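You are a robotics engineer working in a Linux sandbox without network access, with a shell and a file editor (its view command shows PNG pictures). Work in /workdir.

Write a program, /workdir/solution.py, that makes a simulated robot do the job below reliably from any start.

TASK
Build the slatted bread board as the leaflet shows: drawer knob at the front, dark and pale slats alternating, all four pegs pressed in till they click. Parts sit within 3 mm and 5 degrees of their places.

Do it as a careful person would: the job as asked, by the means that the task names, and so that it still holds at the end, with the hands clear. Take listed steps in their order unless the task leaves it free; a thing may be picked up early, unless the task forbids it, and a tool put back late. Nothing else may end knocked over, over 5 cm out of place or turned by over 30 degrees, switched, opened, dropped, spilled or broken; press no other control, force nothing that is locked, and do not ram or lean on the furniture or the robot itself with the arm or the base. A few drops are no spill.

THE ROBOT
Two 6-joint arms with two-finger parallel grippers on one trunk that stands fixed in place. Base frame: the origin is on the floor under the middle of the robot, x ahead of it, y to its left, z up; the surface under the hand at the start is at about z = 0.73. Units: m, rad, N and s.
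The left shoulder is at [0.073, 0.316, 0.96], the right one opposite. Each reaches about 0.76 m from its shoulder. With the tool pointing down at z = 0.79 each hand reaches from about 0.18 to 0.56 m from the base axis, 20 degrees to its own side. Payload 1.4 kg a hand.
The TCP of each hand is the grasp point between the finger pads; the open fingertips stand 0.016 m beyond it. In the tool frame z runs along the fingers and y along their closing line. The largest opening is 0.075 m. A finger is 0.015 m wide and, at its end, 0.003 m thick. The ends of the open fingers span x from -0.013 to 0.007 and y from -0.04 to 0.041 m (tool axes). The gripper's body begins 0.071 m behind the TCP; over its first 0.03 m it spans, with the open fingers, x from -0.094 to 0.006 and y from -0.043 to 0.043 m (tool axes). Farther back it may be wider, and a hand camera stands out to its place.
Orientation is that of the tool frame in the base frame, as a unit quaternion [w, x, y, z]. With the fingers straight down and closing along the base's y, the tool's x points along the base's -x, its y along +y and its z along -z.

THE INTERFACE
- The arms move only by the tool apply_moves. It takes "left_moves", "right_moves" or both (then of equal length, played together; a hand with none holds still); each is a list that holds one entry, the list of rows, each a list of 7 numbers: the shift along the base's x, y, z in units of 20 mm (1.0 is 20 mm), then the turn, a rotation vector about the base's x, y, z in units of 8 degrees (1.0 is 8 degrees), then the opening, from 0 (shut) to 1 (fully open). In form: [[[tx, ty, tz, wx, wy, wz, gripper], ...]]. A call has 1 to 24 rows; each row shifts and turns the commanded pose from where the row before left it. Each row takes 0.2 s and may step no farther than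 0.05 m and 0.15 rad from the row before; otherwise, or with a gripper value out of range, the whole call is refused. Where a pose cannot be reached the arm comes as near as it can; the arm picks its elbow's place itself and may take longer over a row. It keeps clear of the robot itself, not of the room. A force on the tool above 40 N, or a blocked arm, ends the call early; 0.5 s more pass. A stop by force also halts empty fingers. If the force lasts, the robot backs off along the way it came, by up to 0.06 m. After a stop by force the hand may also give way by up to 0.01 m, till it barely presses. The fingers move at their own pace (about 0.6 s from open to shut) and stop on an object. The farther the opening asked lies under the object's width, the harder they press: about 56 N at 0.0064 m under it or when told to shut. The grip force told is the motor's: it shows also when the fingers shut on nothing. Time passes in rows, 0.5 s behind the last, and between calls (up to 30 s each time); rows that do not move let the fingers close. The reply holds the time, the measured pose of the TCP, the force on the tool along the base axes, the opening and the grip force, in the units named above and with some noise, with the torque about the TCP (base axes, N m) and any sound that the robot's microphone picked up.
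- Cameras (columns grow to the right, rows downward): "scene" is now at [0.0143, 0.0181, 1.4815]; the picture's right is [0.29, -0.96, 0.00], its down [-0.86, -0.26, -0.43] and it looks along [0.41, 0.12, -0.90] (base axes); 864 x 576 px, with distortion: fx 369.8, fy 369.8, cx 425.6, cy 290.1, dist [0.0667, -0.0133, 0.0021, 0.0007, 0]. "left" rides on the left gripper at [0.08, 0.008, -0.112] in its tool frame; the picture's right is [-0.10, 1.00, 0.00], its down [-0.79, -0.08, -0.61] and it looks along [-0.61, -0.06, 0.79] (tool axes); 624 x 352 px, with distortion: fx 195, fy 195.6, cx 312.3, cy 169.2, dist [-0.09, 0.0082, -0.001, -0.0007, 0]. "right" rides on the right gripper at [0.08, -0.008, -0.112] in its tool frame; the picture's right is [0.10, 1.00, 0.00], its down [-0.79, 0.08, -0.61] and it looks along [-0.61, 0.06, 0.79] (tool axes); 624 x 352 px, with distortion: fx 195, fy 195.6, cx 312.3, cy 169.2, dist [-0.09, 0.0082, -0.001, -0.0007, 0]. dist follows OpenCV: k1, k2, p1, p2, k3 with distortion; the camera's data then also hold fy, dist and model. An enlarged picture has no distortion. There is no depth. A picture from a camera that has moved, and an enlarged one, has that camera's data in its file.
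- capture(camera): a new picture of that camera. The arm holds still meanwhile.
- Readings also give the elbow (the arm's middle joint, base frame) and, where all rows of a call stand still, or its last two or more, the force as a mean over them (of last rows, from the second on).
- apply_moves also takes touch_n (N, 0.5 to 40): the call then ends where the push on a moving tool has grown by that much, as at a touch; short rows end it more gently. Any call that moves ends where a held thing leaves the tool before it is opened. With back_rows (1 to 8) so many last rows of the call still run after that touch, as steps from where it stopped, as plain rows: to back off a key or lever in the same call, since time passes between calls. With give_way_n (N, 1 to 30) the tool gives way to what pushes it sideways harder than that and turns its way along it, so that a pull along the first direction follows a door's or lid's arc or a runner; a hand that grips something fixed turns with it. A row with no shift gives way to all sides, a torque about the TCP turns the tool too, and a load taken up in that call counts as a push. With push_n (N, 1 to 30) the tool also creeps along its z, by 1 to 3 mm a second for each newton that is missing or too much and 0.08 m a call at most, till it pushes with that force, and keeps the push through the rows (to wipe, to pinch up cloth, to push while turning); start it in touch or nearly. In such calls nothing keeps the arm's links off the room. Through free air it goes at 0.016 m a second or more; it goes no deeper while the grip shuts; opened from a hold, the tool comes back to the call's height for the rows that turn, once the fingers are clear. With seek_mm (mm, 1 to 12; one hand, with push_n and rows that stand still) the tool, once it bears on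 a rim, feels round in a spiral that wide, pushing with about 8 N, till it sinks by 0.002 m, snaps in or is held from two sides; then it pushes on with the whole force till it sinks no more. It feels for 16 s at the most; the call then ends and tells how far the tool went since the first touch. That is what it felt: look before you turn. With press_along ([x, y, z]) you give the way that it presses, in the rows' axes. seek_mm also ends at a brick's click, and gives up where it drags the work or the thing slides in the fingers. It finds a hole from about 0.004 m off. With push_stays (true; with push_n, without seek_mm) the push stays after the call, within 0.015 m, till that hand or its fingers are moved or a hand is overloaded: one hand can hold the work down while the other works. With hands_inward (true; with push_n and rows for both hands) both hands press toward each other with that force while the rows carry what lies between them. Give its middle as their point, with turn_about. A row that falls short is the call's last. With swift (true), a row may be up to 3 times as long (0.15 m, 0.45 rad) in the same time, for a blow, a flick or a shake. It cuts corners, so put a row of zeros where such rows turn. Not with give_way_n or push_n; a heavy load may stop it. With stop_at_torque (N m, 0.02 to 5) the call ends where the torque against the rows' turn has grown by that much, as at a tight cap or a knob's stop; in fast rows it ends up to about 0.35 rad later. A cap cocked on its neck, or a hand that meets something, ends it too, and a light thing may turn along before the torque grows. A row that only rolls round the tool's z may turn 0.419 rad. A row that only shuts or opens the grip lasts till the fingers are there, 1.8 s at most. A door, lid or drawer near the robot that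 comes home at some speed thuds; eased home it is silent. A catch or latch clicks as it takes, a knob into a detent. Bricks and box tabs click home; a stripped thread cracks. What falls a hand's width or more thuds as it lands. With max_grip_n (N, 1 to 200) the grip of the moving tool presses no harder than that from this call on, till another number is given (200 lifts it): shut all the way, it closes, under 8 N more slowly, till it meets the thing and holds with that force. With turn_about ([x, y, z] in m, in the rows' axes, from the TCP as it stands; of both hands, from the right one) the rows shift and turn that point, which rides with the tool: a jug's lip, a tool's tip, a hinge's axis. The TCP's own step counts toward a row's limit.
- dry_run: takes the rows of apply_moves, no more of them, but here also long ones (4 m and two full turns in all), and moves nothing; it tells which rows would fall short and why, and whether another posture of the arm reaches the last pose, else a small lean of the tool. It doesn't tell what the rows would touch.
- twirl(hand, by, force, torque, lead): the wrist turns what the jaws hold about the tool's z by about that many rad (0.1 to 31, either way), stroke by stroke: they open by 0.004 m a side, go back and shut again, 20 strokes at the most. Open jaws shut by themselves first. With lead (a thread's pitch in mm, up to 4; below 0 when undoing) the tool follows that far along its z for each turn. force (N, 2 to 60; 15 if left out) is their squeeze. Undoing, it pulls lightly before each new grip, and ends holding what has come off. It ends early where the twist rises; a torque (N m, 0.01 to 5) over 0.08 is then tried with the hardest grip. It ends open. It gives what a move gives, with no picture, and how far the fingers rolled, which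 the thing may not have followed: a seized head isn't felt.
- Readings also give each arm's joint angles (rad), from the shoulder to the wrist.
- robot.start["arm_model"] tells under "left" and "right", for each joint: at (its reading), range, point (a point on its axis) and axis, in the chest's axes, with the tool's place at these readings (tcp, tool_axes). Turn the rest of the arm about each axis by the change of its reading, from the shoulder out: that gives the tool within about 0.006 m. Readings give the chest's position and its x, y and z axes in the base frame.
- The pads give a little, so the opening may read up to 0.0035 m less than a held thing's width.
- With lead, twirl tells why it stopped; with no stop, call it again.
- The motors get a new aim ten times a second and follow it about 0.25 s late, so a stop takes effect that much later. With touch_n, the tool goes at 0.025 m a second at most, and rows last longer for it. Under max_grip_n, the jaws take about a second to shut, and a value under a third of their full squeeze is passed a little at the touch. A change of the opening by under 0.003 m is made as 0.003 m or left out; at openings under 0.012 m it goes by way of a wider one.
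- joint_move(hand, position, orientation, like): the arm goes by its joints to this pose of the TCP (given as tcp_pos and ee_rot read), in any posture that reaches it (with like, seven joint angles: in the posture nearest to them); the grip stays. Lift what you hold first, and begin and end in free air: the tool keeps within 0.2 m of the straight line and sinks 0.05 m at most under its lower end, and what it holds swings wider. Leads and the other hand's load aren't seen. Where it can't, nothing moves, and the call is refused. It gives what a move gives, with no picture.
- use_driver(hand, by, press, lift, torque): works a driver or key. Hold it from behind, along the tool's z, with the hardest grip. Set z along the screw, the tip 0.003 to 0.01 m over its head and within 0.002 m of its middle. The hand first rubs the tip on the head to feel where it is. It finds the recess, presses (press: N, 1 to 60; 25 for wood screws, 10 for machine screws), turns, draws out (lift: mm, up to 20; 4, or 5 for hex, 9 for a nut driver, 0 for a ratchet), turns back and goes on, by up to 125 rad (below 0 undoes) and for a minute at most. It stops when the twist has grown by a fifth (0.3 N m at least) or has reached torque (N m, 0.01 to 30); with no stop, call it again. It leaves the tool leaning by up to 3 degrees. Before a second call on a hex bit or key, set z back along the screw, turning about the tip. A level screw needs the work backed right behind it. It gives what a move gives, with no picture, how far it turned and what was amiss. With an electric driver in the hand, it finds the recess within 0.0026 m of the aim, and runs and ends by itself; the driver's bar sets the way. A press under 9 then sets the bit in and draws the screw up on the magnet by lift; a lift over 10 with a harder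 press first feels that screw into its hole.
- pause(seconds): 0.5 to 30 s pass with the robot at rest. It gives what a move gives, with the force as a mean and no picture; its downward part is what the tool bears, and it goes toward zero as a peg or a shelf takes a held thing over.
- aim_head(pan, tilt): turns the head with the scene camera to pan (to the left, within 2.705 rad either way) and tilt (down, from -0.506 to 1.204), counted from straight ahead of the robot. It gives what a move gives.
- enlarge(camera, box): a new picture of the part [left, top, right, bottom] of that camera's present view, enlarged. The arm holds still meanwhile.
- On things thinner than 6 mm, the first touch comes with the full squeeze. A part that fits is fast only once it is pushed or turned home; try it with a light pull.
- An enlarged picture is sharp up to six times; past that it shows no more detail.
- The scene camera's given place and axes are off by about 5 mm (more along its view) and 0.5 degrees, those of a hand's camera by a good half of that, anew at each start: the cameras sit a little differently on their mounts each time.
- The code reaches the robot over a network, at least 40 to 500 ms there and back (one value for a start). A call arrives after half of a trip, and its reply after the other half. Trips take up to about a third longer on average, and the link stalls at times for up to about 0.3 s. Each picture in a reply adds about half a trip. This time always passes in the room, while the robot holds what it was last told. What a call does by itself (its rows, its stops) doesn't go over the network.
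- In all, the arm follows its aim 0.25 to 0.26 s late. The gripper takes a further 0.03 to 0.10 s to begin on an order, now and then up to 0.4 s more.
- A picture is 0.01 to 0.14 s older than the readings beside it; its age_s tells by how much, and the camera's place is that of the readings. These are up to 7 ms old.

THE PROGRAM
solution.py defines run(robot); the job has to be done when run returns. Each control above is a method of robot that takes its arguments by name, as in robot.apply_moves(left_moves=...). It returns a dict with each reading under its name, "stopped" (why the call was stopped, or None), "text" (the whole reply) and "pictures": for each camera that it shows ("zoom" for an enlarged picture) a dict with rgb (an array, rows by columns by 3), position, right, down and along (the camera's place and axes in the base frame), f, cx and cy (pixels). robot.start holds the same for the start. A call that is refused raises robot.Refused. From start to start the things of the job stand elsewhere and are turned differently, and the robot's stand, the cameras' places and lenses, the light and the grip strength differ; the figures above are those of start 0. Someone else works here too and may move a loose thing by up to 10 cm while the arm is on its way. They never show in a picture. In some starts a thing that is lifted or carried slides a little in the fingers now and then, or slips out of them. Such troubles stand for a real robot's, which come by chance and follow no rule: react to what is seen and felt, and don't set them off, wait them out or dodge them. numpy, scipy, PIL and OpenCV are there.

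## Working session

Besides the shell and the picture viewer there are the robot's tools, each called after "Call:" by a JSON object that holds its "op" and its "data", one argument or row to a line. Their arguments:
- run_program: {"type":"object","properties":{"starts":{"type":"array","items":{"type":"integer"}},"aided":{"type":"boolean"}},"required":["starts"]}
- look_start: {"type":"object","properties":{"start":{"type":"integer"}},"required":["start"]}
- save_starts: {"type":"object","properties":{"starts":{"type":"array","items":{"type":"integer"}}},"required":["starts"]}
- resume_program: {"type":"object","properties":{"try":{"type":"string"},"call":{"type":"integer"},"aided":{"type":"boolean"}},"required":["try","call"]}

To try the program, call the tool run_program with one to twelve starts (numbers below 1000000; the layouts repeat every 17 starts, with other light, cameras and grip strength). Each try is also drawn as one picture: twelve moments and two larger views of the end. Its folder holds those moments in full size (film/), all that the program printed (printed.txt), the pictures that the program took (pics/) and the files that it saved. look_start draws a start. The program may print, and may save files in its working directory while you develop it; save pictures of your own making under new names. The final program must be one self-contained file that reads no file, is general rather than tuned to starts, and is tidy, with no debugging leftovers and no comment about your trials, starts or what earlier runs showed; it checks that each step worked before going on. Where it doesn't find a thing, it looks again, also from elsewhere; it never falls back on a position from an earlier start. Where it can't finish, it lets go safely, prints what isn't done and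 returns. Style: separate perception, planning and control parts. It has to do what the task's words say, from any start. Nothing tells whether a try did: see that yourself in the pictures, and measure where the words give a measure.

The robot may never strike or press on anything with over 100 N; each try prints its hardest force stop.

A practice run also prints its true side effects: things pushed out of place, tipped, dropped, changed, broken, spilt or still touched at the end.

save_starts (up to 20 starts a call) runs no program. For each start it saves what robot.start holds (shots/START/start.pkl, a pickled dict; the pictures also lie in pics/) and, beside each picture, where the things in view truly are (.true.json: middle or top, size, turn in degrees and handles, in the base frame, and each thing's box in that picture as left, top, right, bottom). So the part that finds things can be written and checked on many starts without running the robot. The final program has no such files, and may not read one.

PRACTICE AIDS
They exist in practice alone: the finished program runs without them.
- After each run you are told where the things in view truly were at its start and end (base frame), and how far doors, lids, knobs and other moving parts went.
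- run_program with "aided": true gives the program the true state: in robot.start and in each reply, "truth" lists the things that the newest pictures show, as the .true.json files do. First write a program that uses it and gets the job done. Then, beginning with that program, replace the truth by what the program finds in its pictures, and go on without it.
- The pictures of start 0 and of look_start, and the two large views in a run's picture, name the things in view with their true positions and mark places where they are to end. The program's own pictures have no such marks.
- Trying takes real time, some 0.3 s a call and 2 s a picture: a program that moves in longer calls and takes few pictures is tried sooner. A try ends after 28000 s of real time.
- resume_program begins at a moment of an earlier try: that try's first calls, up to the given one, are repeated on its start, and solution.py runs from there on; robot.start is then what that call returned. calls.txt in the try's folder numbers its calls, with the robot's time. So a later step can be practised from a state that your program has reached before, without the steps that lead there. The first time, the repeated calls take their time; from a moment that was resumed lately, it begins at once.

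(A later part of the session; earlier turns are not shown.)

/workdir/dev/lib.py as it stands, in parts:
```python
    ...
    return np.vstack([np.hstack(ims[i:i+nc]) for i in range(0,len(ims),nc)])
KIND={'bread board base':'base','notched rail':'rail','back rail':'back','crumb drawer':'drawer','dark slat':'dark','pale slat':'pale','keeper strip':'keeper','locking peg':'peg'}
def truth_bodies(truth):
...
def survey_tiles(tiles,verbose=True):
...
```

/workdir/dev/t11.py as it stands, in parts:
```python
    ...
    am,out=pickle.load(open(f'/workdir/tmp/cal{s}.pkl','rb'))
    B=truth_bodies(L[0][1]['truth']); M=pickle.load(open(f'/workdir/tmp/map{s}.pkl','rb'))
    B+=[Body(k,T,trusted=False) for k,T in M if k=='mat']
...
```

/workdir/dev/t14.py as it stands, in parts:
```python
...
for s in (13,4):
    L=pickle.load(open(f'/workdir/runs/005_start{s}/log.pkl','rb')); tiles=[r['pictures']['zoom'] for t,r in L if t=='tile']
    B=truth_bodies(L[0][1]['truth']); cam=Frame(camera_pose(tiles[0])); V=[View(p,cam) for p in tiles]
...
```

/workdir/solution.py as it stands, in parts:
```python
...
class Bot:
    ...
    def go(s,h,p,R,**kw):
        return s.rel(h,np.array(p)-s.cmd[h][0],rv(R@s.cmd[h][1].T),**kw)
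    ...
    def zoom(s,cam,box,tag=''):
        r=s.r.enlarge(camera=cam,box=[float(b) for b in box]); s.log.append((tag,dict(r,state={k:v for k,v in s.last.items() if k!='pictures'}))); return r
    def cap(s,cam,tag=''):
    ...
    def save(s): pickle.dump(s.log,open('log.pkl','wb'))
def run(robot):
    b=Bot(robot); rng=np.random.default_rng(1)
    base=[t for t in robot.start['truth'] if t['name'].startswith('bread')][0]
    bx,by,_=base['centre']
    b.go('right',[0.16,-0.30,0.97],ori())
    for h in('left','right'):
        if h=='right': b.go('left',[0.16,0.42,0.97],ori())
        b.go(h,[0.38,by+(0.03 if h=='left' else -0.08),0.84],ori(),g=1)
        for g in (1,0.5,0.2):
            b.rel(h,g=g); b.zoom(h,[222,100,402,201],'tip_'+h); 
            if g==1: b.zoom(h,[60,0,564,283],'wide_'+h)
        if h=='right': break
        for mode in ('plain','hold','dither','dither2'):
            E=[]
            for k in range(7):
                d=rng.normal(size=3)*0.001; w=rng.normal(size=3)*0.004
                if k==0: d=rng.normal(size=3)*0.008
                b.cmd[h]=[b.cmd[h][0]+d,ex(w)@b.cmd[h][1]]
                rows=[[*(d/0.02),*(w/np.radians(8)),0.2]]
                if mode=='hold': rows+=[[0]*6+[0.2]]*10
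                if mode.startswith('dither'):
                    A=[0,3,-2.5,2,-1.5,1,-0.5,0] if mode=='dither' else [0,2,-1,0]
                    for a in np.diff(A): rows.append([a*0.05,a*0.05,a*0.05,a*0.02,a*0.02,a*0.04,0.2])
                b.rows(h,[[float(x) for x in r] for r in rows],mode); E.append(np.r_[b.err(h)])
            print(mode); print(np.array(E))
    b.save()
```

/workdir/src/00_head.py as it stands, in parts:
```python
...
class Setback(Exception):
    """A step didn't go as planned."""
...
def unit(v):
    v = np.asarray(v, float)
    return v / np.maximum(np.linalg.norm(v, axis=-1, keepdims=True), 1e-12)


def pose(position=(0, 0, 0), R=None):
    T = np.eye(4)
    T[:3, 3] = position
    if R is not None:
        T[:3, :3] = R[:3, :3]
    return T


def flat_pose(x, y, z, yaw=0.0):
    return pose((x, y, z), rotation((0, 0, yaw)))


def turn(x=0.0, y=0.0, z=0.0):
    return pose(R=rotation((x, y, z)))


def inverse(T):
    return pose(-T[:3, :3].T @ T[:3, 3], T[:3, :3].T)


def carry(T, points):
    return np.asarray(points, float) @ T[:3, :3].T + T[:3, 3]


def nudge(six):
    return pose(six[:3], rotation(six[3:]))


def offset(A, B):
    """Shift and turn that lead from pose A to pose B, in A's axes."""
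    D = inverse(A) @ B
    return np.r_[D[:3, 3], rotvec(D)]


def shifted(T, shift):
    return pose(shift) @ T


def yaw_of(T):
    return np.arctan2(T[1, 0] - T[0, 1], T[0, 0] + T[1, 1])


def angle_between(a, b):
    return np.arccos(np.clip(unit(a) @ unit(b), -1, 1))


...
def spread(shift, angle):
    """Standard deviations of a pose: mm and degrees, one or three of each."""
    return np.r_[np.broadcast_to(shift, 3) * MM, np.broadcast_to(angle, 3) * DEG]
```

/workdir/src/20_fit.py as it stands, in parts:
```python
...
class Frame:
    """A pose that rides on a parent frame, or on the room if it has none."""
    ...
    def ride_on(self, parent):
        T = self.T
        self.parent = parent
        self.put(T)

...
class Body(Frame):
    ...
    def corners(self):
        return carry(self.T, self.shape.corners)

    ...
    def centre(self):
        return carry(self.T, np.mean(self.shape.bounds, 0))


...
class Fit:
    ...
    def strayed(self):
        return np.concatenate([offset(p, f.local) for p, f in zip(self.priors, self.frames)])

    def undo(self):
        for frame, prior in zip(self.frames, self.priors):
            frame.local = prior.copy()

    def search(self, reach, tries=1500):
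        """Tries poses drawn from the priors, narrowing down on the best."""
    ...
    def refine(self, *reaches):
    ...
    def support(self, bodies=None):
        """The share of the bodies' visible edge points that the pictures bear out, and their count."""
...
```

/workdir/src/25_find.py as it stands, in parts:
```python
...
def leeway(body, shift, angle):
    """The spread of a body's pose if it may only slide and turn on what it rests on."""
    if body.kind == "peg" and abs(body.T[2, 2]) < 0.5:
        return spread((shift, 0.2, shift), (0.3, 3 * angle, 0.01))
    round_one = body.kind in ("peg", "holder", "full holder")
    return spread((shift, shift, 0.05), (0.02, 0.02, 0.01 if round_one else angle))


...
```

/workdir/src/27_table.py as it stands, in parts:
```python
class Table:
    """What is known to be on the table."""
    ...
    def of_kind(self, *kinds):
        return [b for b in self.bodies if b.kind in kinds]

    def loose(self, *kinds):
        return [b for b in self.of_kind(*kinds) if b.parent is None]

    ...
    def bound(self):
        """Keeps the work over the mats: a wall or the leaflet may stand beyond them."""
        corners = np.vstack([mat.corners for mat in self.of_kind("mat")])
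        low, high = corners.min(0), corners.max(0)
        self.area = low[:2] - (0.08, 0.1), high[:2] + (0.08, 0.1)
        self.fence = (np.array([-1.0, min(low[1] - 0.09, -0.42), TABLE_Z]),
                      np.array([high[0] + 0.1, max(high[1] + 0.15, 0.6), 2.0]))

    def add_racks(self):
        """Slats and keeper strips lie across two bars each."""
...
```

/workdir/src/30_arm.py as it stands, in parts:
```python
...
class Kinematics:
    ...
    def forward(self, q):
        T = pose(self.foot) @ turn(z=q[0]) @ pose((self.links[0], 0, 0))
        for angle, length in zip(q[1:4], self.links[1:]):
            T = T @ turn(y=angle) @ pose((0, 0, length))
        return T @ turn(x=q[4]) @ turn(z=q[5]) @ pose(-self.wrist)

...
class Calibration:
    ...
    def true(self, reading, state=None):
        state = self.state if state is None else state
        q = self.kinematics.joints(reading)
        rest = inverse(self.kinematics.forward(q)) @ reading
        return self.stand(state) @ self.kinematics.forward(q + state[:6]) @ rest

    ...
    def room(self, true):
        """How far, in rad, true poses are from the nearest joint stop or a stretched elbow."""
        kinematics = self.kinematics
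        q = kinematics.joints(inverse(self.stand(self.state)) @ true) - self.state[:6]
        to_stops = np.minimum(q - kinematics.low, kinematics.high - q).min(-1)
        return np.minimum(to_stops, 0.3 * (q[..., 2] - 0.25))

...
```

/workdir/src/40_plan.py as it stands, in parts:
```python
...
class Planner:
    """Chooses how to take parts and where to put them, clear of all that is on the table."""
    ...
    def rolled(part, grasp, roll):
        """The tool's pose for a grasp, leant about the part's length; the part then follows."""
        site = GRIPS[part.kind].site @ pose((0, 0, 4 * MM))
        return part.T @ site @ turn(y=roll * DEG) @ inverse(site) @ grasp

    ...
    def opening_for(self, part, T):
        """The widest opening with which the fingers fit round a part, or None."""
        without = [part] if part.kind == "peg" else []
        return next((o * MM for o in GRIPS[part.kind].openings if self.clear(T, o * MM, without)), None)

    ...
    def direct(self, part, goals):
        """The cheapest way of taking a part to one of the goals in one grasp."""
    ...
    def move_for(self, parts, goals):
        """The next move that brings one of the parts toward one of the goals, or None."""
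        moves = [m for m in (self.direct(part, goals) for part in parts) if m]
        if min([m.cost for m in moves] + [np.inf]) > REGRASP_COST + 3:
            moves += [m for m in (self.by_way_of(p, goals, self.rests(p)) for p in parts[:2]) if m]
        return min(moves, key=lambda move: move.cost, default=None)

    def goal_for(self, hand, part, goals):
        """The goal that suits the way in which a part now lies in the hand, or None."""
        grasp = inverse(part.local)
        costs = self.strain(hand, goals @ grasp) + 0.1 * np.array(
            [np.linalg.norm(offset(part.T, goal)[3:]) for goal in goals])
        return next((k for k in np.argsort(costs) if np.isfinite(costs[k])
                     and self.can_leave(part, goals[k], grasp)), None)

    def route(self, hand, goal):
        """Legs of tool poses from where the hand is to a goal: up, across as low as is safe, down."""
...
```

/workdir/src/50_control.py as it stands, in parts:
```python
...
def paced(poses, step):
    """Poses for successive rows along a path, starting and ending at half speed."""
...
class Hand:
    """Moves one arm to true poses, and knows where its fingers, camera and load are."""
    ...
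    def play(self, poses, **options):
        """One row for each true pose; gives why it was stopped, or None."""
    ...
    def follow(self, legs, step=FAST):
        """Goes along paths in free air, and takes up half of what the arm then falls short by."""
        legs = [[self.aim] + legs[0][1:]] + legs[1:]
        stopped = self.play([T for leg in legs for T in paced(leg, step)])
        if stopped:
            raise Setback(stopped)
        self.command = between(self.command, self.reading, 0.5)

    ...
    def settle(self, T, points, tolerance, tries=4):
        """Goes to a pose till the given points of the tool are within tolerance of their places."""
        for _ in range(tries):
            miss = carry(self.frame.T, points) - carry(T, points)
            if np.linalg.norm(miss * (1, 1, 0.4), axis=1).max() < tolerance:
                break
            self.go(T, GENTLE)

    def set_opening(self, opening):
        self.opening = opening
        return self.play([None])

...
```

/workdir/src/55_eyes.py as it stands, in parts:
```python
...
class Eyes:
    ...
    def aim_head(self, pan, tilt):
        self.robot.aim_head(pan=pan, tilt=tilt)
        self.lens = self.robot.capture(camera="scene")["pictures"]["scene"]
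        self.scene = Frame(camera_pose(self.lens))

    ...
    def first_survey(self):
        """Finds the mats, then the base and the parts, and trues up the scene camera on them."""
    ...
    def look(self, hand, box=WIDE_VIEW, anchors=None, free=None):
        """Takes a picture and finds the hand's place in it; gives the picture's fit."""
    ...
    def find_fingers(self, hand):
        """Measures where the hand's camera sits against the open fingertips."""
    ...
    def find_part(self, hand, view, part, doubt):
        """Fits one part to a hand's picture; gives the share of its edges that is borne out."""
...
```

```bash
cd /workdir; cat > src/70_job.py <<'EOF'
# ---------------------------------------------------------------------------
# The job
# ---------------------------------------------------------------------------

# poses: where a part may lie, in the base's frame; depth: how far it sinks into its fit
Place = namedtuple("Place", "name kind poses depth")


def place(name, kind, xyz, yaws, depth):
    poses = np.array([flat_pose(*np.array(xyz) * MM, yaw * DEG) for yaw in yaws])
    return Place(name, kind, poses, depth * MM)


RAIL_TOP = BASE_TOP + RAIL_HEIGHT
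SLAT_Z = RAIL_TOP - NOTCH_DEPTH
SIDES = (("left", -1), ("right", 1))
STEPS = [
    [place(side + " rail", "rail", (s * RAIL_X, 0, BASE_TOP), [90 + 90 * s], 10) for side, s in SIDES],
    [place("back rail", "back", (0, BACK_Y, BASE_TOP), (90, -90), 10)],
    [place("drawer", "drawer", (0, 0, BASE_TOP), [0], RAIL_HEIGHT)],
    [place("dark slat %d" % (k + 4), "dark", (0, k * NOTCH_PITCH, SLAT_Z), (90, -90), NOTCH_DEPTH)
     for k in (3, 1, -1, -3)],
    [place("pale slat %d" % (k + 4), "pale", (0, k * NOTCH_PITCH, SLAT_Z), (90, -90), NOTCH_DEPTH)
     for k in (2, 0, -2)],
    [place(side + " keeper", "keeper", (s * RAIL_X, 0, RAIL_TOP), (0, 180), 0) for side, s in SIDES],
    [place("%s %s peg" % (end, side), "peg", (s * RAIL_X, e * HOLE_Y, 5), range(0, 360, 10), PEG_SHAFT)
     for end, e in (("back", 1), ("front", -1)) for side, s in SIDES[::-1]],
]
PARKING = {"left": (0.45, -0.5, 1.45, 1.25, 0, 0), "right": (0, -0.5, 1.45, 1.25, 0, 0)}
PADS = pose((0, 0, 10 * MM))
TOOL_DOWN = turn(y=np.pi)


def note(*words):
    pass


def ends_of(part):
    """The middles of a part's two ends, in its own frame."""
    low, high = part.shape.bounds
    if part.kind == "peg":
        return np.array([(0, 0, 0), (0, 0, 20 * MM)])
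    return np.array([(0, low[1], 0), (0, high[1], 0)])


def miss_of(part, goal):
    """How far a part's ends are from their places at a goal, in the goal's axes."""
    ends = ends_of(part)
    return carry(inverse(goal) @ part.T, ends) - ends


class Job:
    def __init__(self, robot):
        self.hands = [Hand(robot, side) for side in ("left", "right")]
        self.table = Table()
        self.eyes = Eyes(robot, self.hands, self.table)
        self.planner = Planner(self.hands, self.table)
        self.done = {}

    # -- getting ready ------------------------------------------------------

    def park(self, hand):
        if not hand.parked:
            goal = hand.model.true(hand.model.kinematics.forward(np.array(PARKING[hand.side])))
            hand.follow(self.planner.route(hand, goal))
            hand.parked = True

    def engage(self, hand):
        """Clears the other arm away, and trues this one up if that is still to do."""
        for other in self.hands:
            if other is not hand:
                self.park(other)
        if hand.calibrated:
            return
        side = 1 if hand.side == "left" else -1
        x, y, _ = self.table.base.centre
        hand.opening = FULL_OPENING
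        for shift, z, yaw in ((0.05, 0.87, 0), (0.1, 0.85, -50)):
            goal = flat_pose(min(x - 0.07, 0.42), y + side * shift, z, side * yaw * DEG) @ TOOL_DOWN
            while hand.model.room(goal) < 0.1:
                goal = shifted(goal, 0.01 * unit(hand.model.kinematics.foot - goal[:3, 3]) * (1, 1, 0))
            hand.follow(self.planner.route(hand, goal))
            self.eyes.look(hand)
            if not hand.calibrated and self.eyes.find_fingers(hand):
                hand.calibrated = True
                self.eyes.look(hand)

    def prepare(self):
        for hand in self.hands:
            self.park(hand)
        self.eyes.aim_head(0.15, 1.1)
        if not self.eyes.first_survey():
            raise Setback("the mats or the base weren't found")

    # -- taking -------------------------------------------------------------

    def grip(self, move):
        """Looks at a part from above it, goes down round it and shuts the fingers."""
        hand, part, planner = move.hand, move.part, self.planner
        self.engage(hand)
        T = planner.rolled(part, move.grasp, move.roll)
        hand.opening = planner.opening_for(part, T) or GRIPS[part.kind].openings[-1] * MM
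        hand.follow(planner.route(hand, shifted(T, UP * HOVER)))
        low = part.corners[:, 2].max() + 5 * MM - carry(T, (0, 0, TIP))[2]
        for height, doubt in ((low, spread(3, (2, 1, 2))), (0, spread(1, 0.5))):
            view = self.eyes.look(hand)
            if part.kind == "peg":
                doubt = leeway(part, doubt[0] / MM, 2)
            if part.parent is None:
                share = self.eyes.find_part(hand, view, part, doubt)
                note("seen", part.kind, share, part.centre / MM)
                if share < 0.5:
                    raise Setback("the %s isn't where it was" % part.kind)
            T = planner.rolled(part, move.grasp, move.roll)
            hand.go(shifted(T, UP * height), 12 * MM)
        hand.settle(T, PADS[None, :3, 3], 1.5 * MM, 2)
        hand.set_opening(0.0)
        note("shut", hand.width / MM)
        if not -3.5 * MM < hand.width - GRIPS[part.kind].width * MM < 2.5 * MM:
            raise Setback("the fingers missed the %s" % part.kind)

    def take(self, move):
        hand, part = move.hand, move.part
        self.grip(move)
        part.ride_on(hand.frame)
        part.local = self.squared(part, move.grasp)
        hand.load = part
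        lifted = shifted(hand.aim, UP * HOVER)
        if part.kind == "peg":
            hand.go(shifted(hand.aim, UP * 32 * MM), 10 * MM)
        hand.go(lifted, 20 * MM)
        self.check_load(hand, self.eyes.look(hand), spread((2.5, 0.6, 2), (1 + abs(move.roll) / 3, 2, 0.7)))

    @staticmethod
    def squared(part, grasp):
        """A part's pose in the hand once the pads have squared it up."""
        change = offset(PADS, part.local @ grasp @ PADS)
        if part.kind == "peg":
            change[3:] = 0
        return PADS @ nudge(change * (1, 0, 1, 0, 1, 0)) @ inverse(PADS) @ inverse(grasp)

    def check_load(self, hand, view, doubt):
        """Measures how the part lies in the hand."""
        part, hold = hand.load, Frame(PADS, hand.frame)
        part.ride_on(hold)
        for widened in (doubt, spread((8, 0.6, 4), (1, 7, 1))):
            fit = self.eyes.fit(hand, view, {hold: widened}, [part])
            reach = np.clip(2.5 * widened[0] + 0.2 * widened[4], 5 * MM, 30 * MM)
            share, count = fit.search(reach, 800).refine(4 * MM, *FINE).support()
            note("held", share, count, fit.strayed() / spread(1, 1))
            if share > 0.55 and count > 10:
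                break
            fit.undo()
        part.ride_on(hand.frame)

    # -- putting ------------------------------------------------------------

    def bring(self, hand, goal, height, tolerance=0.4 * MM, tries=4):
        """Holds the load so high over a pose."""
        part = hand.load
        hand.settle(shifted(goal, UP * height) @ inverse(part.local),
                    carry(part.local, ends_of(part)), tolerance, tries)

    def let_go(self, hand, parent):
        part = hand.load
        hand.set_opening((GRIPS[part.kind].width + 6) * MM)
        part.ride_on(parent)
        hand.load = None
        hand.go(shifted(hand.aim, UP * 22 * MM), 10 * MM)
        return part

    def put_down(self, hand, rest):
        hand.follow(self.planner.route(hand, shifted(rest, UP * 20 * MM) @ inverse(hand.load.local)))
        self.check_load(hand, self.eyes.look(hand), spread((1.5, 0.3, 1), (0.3, 1, 0.3)))
        self.bring(hand, rest, 3 * MM, 1.5 * MM, 2)
        hand.play(paced([hand.aim, shifted(hand.aim, UP * -4 * MM)], 4 * MM))
        part = self.let_go(hand, None)
        part.put(rest)
        hand.go(shifted(hand.aim, UP * 25 * MM))

    def sight(self, hand, first=False):
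        """Measures the load against the board."""
        board = [b for b in self.table.board()]
        view = self.eyes.look(hand, anchors=board)
        doubt = spread((1.5, 0.3, 1), (0.3, 1, 0.3)) if first else spread((0.7, 0.2, 0.5), (0.2, 0.4, 0.2))
        self.check_load(hand, view, doubt)

    def put_in(self, hand, spot, local):
        part, base = hand.load, self.table.base
        goal, entry = base.T @ local, spot.depth
        hand.follow(self.planner.route(hand, shifted(goal, UP * (entry + 14 * MM)) @ inverse(part.local)))
        self.sight(hand, True)
        for attempt in range(4):
            self.bring(hand, goal, entry + 3 * MM, 1.0 * MM, 2)
            self.sight(hand)
            note("over", miss_of(part, goal) / MM)
            self.bring(hand, goal, entry + 1.5 * MM)
            note("aimed", miss_of(part, goal) / MM)
            if self.sink(hand, goal, entry):
                break
            hand.go(shifted(hand.aim, UP * 6 * MM), GENTLE)
        else:
            raise Setback("the %s didn't go in" % spot.name)
        if part.kind == "peg":
            hand.play(paced([hand.aim, shifted(hand.aim, UP * -25 * MM)], 5 * MM))
        else:
            hand.play(paced([hand.aim, shifted(goal, UP * -2.5 * MM) @ inverse(part.local)], 4 * MM))
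        note("home", miss_of(part, goal) / MM)
        self.let_go(hand, base)
        view = self.eyes.look(hand, anchors=[b for b in self.table.board() if b is not part])
        share = self.eyes.find_part(hand, view, part, spread(1, 0.5))
        note("placed", spot.name, share, miss_of(part, goal) / MM)
        hand.go(shifted(hand.aim, UP * 20 * MM))

    def sink(self, hand, goal, entry):
        """Lowers the load into its fit, feeling about for it if it bears on the rim."""
        part = hand.load
        if entry == 0:
            return True
        start = hand.aim
        low = shifted(start, UP * -5.5 * MM)
        hand.play(paced([start, low], 1.5 * MM))
        for radius in (0.8 * MM, 1.6 * MM, 2.5 * MM, None):
            miss = miss_of(part, goal)
            note("sink", miss / MM)
            if miss[0 if part.kind == "peg" else slice(None), 2].max() < entry - 1.8 * MM:
                return True
            if radius:
                middle = goal[:3, 3]
                rows = [pose(middle + radius * np.array([np.cos(a), np.sin(a), 0]))
                        @ turn(z=radius / 0.15 * np.sin(2.5 * a)) @ pose(-middle) @ low
                        for a in np.arange(12) * np.pi / 3]
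                hand.play(rows + [low])
        return False

    # -- the steps ----------------------------------------------------------

    def fit_one(self, spots):
        """Fills the one of these places that is easiest; gives it."""
        table, planner = self.table, self.planner
        for _ in range(4):
            parts = sorted(table.loose(spots[0].kind), key=lambda b: b.centre[0])
            options = [(planner.move_for(parts, table.base.T @ s.poses), s) for s in spots]
            options = [o for o in options if o[0]]
            if not options:
                raise Setback("no way to fit the " + spots[0].name)
            move, spot = max(options, key=lambda o: o[0].cost)
            note("MOVE", spot.name, move.hand.side, move.cost, move.roll, move.rest is not None)
            self.take(move)
            if move.rest is not None:
                self.put_down(move.hand, move.rest)
                continue
            k = planner.goal_for(move.hand, move.part, table.base.T @ spot.poses)
            if k is None:
                raise Setback("can't be put in as it is held")
            self.put_in(move.hand, spot, spot.poses[k])
            self.done[spot.name] = move.part
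            return spot

    def draw_board_near(self):
        """Slides the board toward the robot, by a rail, till both arms can work on all of it."""
        table, base = self.table, self.table.base
        mats = table.of_kind("mat")
        front = min(mat.corners[:, 0].min() for mat in mats)
        heading = np.mean([yaw_of(mat.T) for mat in mats])
        middle = np.mean([mat.T[:2, 3] for mat in mats], 0)
        x = max(0.39, front + 0.085)
        goal = flat_pose(x, middle[1] + (x - middle[0]) * np.tan(heading), TABLE_Z, heading - np.pi / 2)
        moves = [self.planner.direct(rail, (goal @ rail.local)[None]) for rail in table.of_kind("rail")]
        move = min((m for m in moves if m), key=lambda m: m.cost)
        hand = move.hand
        note("DRAG", hand.side, move.cost, offset(base.T, goal) / spread(1, 1))
        self.grip(move)
        hold = inverse(base.T) @ hand.frame.T
        target = shifted(goal @ hold, UP * -3 * MM)
        for _ in range(3):
            hand.play(paced([hand.aim, target], 8 * MM))
            base.put(hand.frame.T @ inverse(hold))
            miss = offset(goal, base.T)
            note("dragged", miss / spread(1, 1), hand.reply[hand.side + "_wrist_force"])
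            if np.linalg.norm(miss[:2]) < 8 * MM and abs(miss[5]) < 2.5 * DEG:
                break
            target = flat_pose(*goal[:2, 3], 0, -miss[5]) @ pose(np.r_[-base.T[:2, 3], 0]) @ target
        hand.play(paced([hand.aim, shifted(hand.frame.T, UP * -MM)], 8 * MM))
        base.put(hand.frame.T @ inverse(hold))
        base.put(flat_pose(*base.T[:2, 3], TABLE_Z, yaw_of(base.T)))
        hand.set_opening(40 * MM)
        hand.go(shifted(hand.aim, UP * HOVER), 15 * MM)
        was = base.T
        view = self.eyes.look(hand, anchors=[b for b in table.bodies if b not in table.board()])
        fit = self.eyes.fit(hand, view, {base: leeway(base, 5, 2)}, table.board())
        note("board", fit.search(20 * MM).refine(5 * MM, *FINE).support(), offset(was, base.T) / spread(1, 1))

    def work(self):
        self.prepare()
        for number, step in enumerate(STEPS):
            if number == 1:
                self.draw_board_near()
            spots = list(step)
            while spots:
                spot = self.fit_one(spots if number == 0 else spots[:1])
                spots = [s for s in spots if s is not spot]


def run(robot):
    Job(robot).work()
EOF
cat > dev/tail.py <<'EOF'


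# ======================= development only =======================
import pickle, time, traceback
np.set_printoptions(precision=1, suppress=True, linewidth=200)
_LOG = []; _NOTES = open("notes.txt", "w"); _CLOCK = [0.0]


def note(*words):
    text = " ".join("%.2f" % w if isinstance(w, float) else str(np.array(w).ravel()) if isinstance(w, (np.ndarray, list, tuple)) else str(w) for w in words)
    _NOTES.write("%d %.0f %s\n" % (len(_LOG), _CLOCK[0], text)); _NOTES.flush()


class Recorder:
    def __init__(self, robot):
        self.robot, self.start, self.Refused = robot, robot.start, robot.Refused

    def __getattr__(self, name):
        def call(**kw):
            reply = getattr(self.robot, name)(**kw)
            _LOG.append((name, kw, reply)); _CLOCK[0] = reply.get("time_s", _CLOCK[0])
            if reply.get("stopped"): note("STOP", reply["stopped"])
            if "click" in reply["text"] or "thud" in reply["text"] or "sound" in reply["text"]: note("SOUND", {k: v for k, v in reply.items() if "sound" in k or "hear" in k} or reply["text"][-200:])
            return reply
        return call


def snapshot(job, name):
    robots = [h.robot for h in job.hands] + [job.eyes.robot]
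    for o in job.hands + [job.eyes]: o.robot = None
    data = Pickled(job)
    for o, r in zip(job.hands + [job.eyes], robots): o.robot = r
    return data


def run(robot):
    rec = Recorder(robot); t0 = time.time(); job = None
    try:
        job = Job(rec)
        DEV(job)
    except Exception:
        note(traceback.format_exc()); print(traceback.format_exc()[-600:])
    finally:
        pickle.dump((robot.start, _LOG), open("log.pkl", "wb"))
        print("done", list(job.done) if len(job.done) < 17 else 17, "real %.0f" % (time.time() - t0))


def DEV(job):
    job.work()
EOF
python3 - <<'EOF'
p='/workdir/dev/tail.py'; s=open(p).read()
a=s.index("def snapshot"); b=s.index("def run(robot)")
open(p,'w').write(s[:a]+s[b:])
EOF
cat > build.sh <<'EOF'
#!/bin/bash
# usage: build.sh [dev [extra.py]]
cd /workdir; cat src/*.py > solution.py
if [ "$1" = dev ]; then cat dev/tail.py $2 >> solution.py; fi
python3 -c "compile(open('/workdir/solution.py').read(),'s','exec')"
EOF
chmod +x build.sh; cd dev; cat > t16.py <<'EOF'
from lib import *
class R: pass
for s in sys.argv[1:]:
    L=pickle.load(open(f'/workdir/runs/005_start{s}/log.pkl','rb')); r=R(); r.start=L[0][1]
    job=Job(r); P=job.planner; tb=job.table
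    fn=f'/workdir/tmp/map{s}.pkl'
    cam,views,B,f=survey_tiles([x['pictures']['zoom'] for t,x in L if t=='tile'],False)
    tb.bodies=B; tb.base=tb.of_kind('base')[0]; tb.bound(); tb.add_racks()
    print(s,tb.base.centre,tb.fence)
    def desc(m):
        G=m.grasp; return f'{m.hand.side} cost {m.cost:.1f} roll {m.roll} tilt {angle_between(-(m.part.T@G)[:3,2],UP)/DEG:.0f} at {G[:3,3]*1e3}'
    for n,step in enumerate(STEPS):
        if n==1:
            mats=tb.of_kind('mat'); front=min(m.corners[:,0].min() for m in mats); mid=np.mean([m.T[:2,3] for m in mats],0)
            goal=flat_pose(max(0.39,front+0.085),mid[1],TABLE_Z,-np.pi/2)
            for rail in tb.of_kind('rail'):
                m=P.direct(rail,(goal@rail.local)[None]); print('  drag',m and desc(m))
            tb.base.put(goal)
        for spot in step:
            for _ in range(3):
                t=time.time(); goals=tb.base.T@spot.poses
                m=P.move_for(sorted(tb.loose(spot.kind),key=lambda b:b.centre[0]),goals)
                if m is None: print('  ',spot.name,'NONE'); break
                print('  ',spot.name,desc(m),'' if m.rest is None else f'REST {m.rest[:3,3]} {yaw_of(m.rest)/DEG:.0f}',f'{time.time()-t:.1f}s')
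                if m.rest is None:
                    m.part.parent=tb.base; m.part.local=spot.poses[0].copy(); break
                m.part.put(m.rest)
EOF
python3 t16.py 13 4 10
```

```text
13 [ 0.55 -0.02  0.74] (array([-1.  , -0.59,  0.73]), array([0.77, 0.6 , 2.  ]))
   left rail right cost 2.2 roll 0 tilt 30 at [ -0.   -53.    29.86]  0.0s
   right rail right cost 8.4 roll 0 tilt 5 at [ -0.   -23.61  29.46] REST [ 0.4  -0.04  0.73] -165 0.3s
   right rail right cost 1.0 roll 0 tilt 15 at [ 0.   39.14 30.01]  0.0s
  drag left cost 1.1 roll 0 tilt 15 at [ -0.   -39.14  30.01]
  drag right cost 1.0 roll 0 tilt 15 at [ 0.   39.14 30.01]
   back rail left cost 9.3 roll -22 tilt 30 at [ -0.   -13.    32.86]  0.8s
   drawer right cost 0.7 roll 0 tilt 5 at [  23.61 -112.5    33.46]  0.0s
   dark slat 7 left cost 1.6 roll 0 tilt 20 at [ 0.   35.47 19.09]  0.0s
   dark slat 5 left cost 0.5 roll 0 tilt 5 at [ 0.   31.39 18.46]  0.0s
   dark slat 3 left cost 0.0 roll 0 tilt 0 at [ 0. 20. 18.]  0.0s
   dark slat 1 left cost 0.9 roll 0 tilt 0 at [ 0. 30. 18.]  0.0s
   pale slat 6 left cost 1.0 roll 0 tilt 10 at [ 0.   32.78 18.8 ]  0.0s
   pale slat 4 left cost 0.1 roll 0 tilt 0 at [ 0. 30. 18.]  0.0s
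   pale slat 2 left cost 3.6 roll -8 tilt 0 at [ 0. 30. 18.]  0.0s
   left keeper right cost 3.2 roll -8 tilt 5 at [ 0.   46.39 18.46]  0.0s
   right keeper right cost 6.0 roll -20 tilt 0 at [ -0. -35.  18.]  0.0s
   back right peg NONE
   back left peg left cost 0.1 roll 0 tilt 15 at [-2.   -2.38 67.59]  1.1s
   front right peg left cost 0.0 roll 0 tilt 15 at [-3.06  0.54 67.59]  1.0s
   front left peg left cost 0.0 roll 0 tilt 15 at [-2.    2.38 67.59]  1.0s
4 [0.5  0.19 0.74] (array([-1.  , -0.42,  0.73]), array([0.72, 0.79, 2.  ]))
   left rail left cost 0.3 roll 0 tilt 0 at [ -0. -45.  29.]  0.0s
   right rail left cost 0.3 roll 0 tilt 0 at [ 0. 45. 29.]  0.0s
  drag left cost 0.0 roll 0 tilt 0 at [ -0. -35.  29.]
  drag left cost 0.3 roll 0 tilt 0 at [ 0. 45. 29.]
   back rail left cost 5.3 roll -15 tilt 5 at [ 0.   -6.39 32.46]  0.0s
   drawer right cost 1.1 roll 0 tilt 15 at [  39.14 -112.5    34.01]  0.0s
   dark slat 7 left cost 0.0 roll 0 tilt 0 at [ -0. -20.  18.]  0.0s
   dark slat 5 left cost 0.0 roll 0 tilt 0 at [ -0. -20.  18.]  0.0s
   dark slat 3 left cost 0.0 roll 0 tilt 0 at [ -0. -20.  18.]  0.0s
   dark slat 1 left cost 1.1 roll 0 tilt 10 at [ -0.   -32.78  18.8 ]  0.0s
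   pale slat 6 left cost 0.0 roll 0 tilt 0 at [ 0. 20. 18.]  0.0s
   pale slat 4 left cost 0.7 roll 0 tilt 5 at [ 0.   31.39 18.46]  0.0s
   pale slat 2 left cost 2.3 roll 0 tilt 20 at [ 0.   14.53 19.09]  0.0s
   left keeper left cost 6.8 roll -8 tilt 35 at [ 0.   54.18 18.55]  0.0s
   right keeper right cost 4.6 roll -8 tilt 25 at [ -0.   -41.76  19.04]  0.0s
   back right peg left cost 0.0 roll 0 tilt 15 at [-3.06 -0.54 67.59]  0.1s
   back left peg left cost 0.0 roll 0 tilt 15 at [-3.06  0.54 67.59]  0.1s
   front right peg left cost 0.0 roll 0 tilt 15 at [-2.    2.38 67.59]  0.1s
   front left peg left cost 0.0 roll 0 tilt 15 at [-3.06  0.54 67.59]  0.0s
10 [0.48 0.03 0.74] (array([-1.  , -0.52,  0.73]), array([0.71, 0.63, 2.  ]))
   left rail left cost 1.8 roll 0 tilt 20 at [ -0.   -50.47  30.09]  0.0s
   right rail right cost 8.1 roll 0 tilt 0 at [ -0. -35.  29.] REST [0.34 0.01 0.73] 0 0.2s
   right rail left cost 1.5 roll 0 tilt 20 at [ 0.   40.47 30.09]  0.0s
  drag left cost 0.0 roll 0 tilt 0 at [ -0. -35.  29.]
  drag right cost 0.3 roll 0 tilt 0 at [ 0. 45. 29.]
   back rail left cost 4.1 roll -8 tilt 20 at [ -0.   -10.47  33.09]  0.0s
   drawer right cost 0.0 roll 0 tilt 0 at [  25.  -112.5   33. ]  0.0s
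   dark slat 7 left cost 0.5 roll 0 tilt 5 at [ -0.   -31.39  18.46]  0.0s
   dark slat 5 left cost 0.0 roll 0 tilt 0 at [ 0. 20. 18.]  0.0s
   dark slat 3 left cost 0.0 roll 0 tilt 0 at [ 0. 20. 18.]  0.0s
   dark slat 1 left cost 0.0 roll 0 tilt 0 at [ 0. 20. 18.]  0.0s
   pale slat 6 left cost 0.1 roll 0 tilt 0 at [ 0. 30. 18.]  0.0s
   pale slat 4 left cost 0.0 roll 0 tilt 0 at [ 0. 20. 18.]  0.0s
   pale slat 2 left cost 0.2 roll 0 tilt 0 at [ 0. 20. 18.]  0.0s
   left keeper right cost 1.5 roll 0 tilt 20 at [ -0.   -40.47  19.09]  0.0s
   right keeper right cost 1.4 roll 0 tilt 0 at [ 0. 35. 18.]  0.0s
   back right peg NONE
   back left peg left cost 0.0 roll 0 tilt 15 at [-3.06  0.54 67.59]  1.1s
   front right peg NONE
   front left peg NONE
```

```bash
cd /workdir && ls -la . src dev runs && wc -l src/*.py && cat build.sh && cat dev/tail.py
```

```text
.:
total 44
drwxr-xr-x  9 agent agent 4096 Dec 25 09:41 .
drwxr-xr-x 22 root  root  4096 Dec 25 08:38 ..
-rwxr-xr-x  1 agent agent  218 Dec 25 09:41 build.sh
drwxr-xr-x  2 agent agent 4096 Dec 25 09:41 dev
drwxr-xr-x  2 agent agent 4096 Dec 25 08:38 pics
drwxr-xr-x 13 agent agent 4096 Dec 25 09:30 runs
drwxr-xr-x 19 agent agent 4096 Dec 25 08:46 shots
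-rw-r--r--  1 agent agent 3565 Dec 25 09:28 solution.py
drwxr-xr-x  2 agent agent 4096 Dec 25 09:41 src
drwxr-xr-x  3 agent agent 4096 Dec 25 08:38 start0
drwxr-xr-x  2 agent agent 4096 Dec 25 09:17 tmp

dev:
total 92
drwxr-xr-x 2 agent agent 4096 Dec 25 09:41 .
drwxr-xr-x 9 agent agent 4096 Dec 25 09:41 ..
-rw-r--r-- 1 agent agent 2228 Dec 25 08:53 exp_common.py
-rw-r--r-- 1 agent agent 1103 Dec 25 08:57 geo1.py
-rw-r--r-- 1 agent agent  403 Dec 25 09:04 geo2.py
-rw-r--r-- 1 agent agent 3393 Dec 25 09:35 lib.py
-rw-r--r-- 1 agent agent 1003 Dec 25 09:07 t1.py
-rw-r--r-- 1 agent agent  709 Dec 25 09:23 t10.py
-rw-r--r-- 1 agent agent 1068 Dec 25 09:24 t11.py
-rw-r--r-- 1 agent agent  567 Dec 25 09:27 t12.py
-rw-r--r-- 1 agent agent 2485 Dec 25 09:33 t13.py
-rw-r--r-- 1 agent agent  751 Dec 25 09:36 t14.py
-rw-r--r-- 1 agent agent  616 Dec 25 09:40 t15.py
-rw-r--r-- 1 agent agent 1568 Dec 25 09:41 t16.py
-rw-r--r-- 1 agent agent  946 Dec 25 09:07 t2.py
-rw-r--r-- 1 agent agent  680 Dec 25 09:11 t3.py
-rw-r--r-- 1 agent agent  958 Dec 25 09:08 t4.py
-rw-r--r-- 1 agent agent 1917 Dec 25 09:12 t5.py
-rw-r--r-- 1 agent agent  365 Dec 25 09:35 t6.py
-rw-r--r-- 1 agent agent 1473 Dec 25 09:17 t7.py
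-rw-r--r-- 1 agent agent 2089 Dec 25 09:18 t8.py
-rw-r--r-- 1 agent agent  479 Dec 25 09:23 t9.py
-rw-r--r-- 1 agent agent 1548 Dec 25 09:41 tail.py

runs:
total 52
drwxr-xr-x 13 agent agent 4096 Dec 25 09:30 .
drwxr-xr-x  9 agent agent 4096 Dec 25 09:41 ..
drwxr-xr-x  3 agent agent 4096 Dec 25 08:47 002_start1
drwxr-xr-x  4 agent agent 4096 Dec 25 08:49 003_start0
drwxr-xr-x  4 agent agent 4096 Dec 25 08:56 004_start0
drwxr-xr-x  4 agent agent 4096 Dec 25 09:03 005_start10
drwxr-xr-x  4 agent agent 4096 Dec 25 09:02 005_start11
drwxr-xr-x  4 agent agent 4096 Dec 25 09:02 005_start13
drwxr-xr-x  4 agent agent 4096 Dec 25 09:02 005_start4
drwxr-xr-x  4 agent agent 4096 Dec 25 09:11 006_start2
drwxr-xr-x  4 agent agent 4096 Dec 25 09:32 007_start12
drwxr-xr-x  4 agent agent 4096 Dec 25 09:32 007_start2
drwxr-xr-x  4 agent agent 4096 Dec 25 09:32 007_start7

src:
total 108
drwxr-xr-x 2 agent agent  4096 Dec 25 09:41 .
drwxr-xr-x 9 agent agent  4096 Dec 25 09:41 ..
-rw-r--r-- 1 agent agent  2490 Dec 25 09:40 00_head.py
-rw-r--r-- 1 agent agent  7251 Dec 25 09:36 10_shapes.py
-rw-r--r-- 1 agent agent 15870 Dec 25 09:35 20_fit.py
-rw-r--r-- 1 agent agent 11363 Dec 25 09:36 25_find.py
-rw-r--r-- 1 agent agent  3088 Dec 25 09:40 27_table.py
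-rw-r--r-- 1 agent agent  5235 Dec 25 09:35 30_arm.py
-rw-r--r-- 1 agent agent 13900 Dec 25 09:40 40_plan.py
-rw-r--r-- 1 agent agent  4977 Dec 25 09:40 50_control.py
-rw-r--r-- 1 agent agent  5837 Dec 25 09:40 55_eyes.py
-rw-r--r-- 1 agent agent 13959 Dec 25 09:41 70_job.py
  105 src/00_head.py
  167 src/10_shapes.py
  334 src/20_fit.py
  243 src/25_find.py
   69 src/27_table.py
  106 src/30_arm.py
  269 src/40_plan.py
  107 src/50_control.py
  122 src/55_eyes.py
  306 src/70_job.py
 1828 total
#!/bin/bash
# usage: build.sh [dev [extra.py]]
cd /workdir; cat src/*.py > solution.py
if [ "$1" = dev ]; then cat dev/tail.py $2 >> solution.py; fi
python3 -c "compile(open('/workdir/solution.py').read(),'s','exec')"


# ======================= development only =======================
import pickle, time, traceback
np.set_printoptions(precision=1, suppress=True, linewidth=200)
_LOG = []; _NOTES = open("notes.txt", "w"); _CLOCK = [0.0]


def note(*words):
    text = " ".join("%.2f" % w if isinstance(w, float) else str(np.array(w).ravel()) if isinstance(w, (np.ndarray, list, tuple)) else str(w) for w in words)
    _NOTES.write("%d %.0f %s\n" % (len(_LOG), _CLOCK[0], text)); _NOTES.flush()


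class Recorder:
    def __init__(self, robot):
        self.robot, self.start, self.Refused = robot, robot.start, robot.Refused

    def __getattr__(self, name):
        def call(**kw):
            reply = getattr(self.robot, name)(**kw)
            _LOG.append((name, kw, reply)); _CLOCK[0] = reply.get("time_s", _CLOCK[0])
            if reply.get("stopped"): note("STOP", reply["stopped"])
            if "click" in reply["text"] or "thud" in reply["text"] or "sound" in reply["text"]: note("SOUND", {k: v for k, v in reply.items() if "sound" in k or "hear" in k} or reply["text"][-200:])
            return reply
        return call


def run(robot):
    rec = Recorder(robot); t0 = time.time(); job = None
    try:
        job = Job(rec)
        DEV(job)
    except Exception:
        note(traceback.format_exc()); print(traceback.format_exc()[-600:])
    finally:
        pickle.dump((robot.start, _LOG), open("log.pkl", "wb"))
        print("done", list(job.done) if len(job.done) < 17 else 17, "real %.0f" % (time.time() - t0))


def DEV(job):
    job.work()
```

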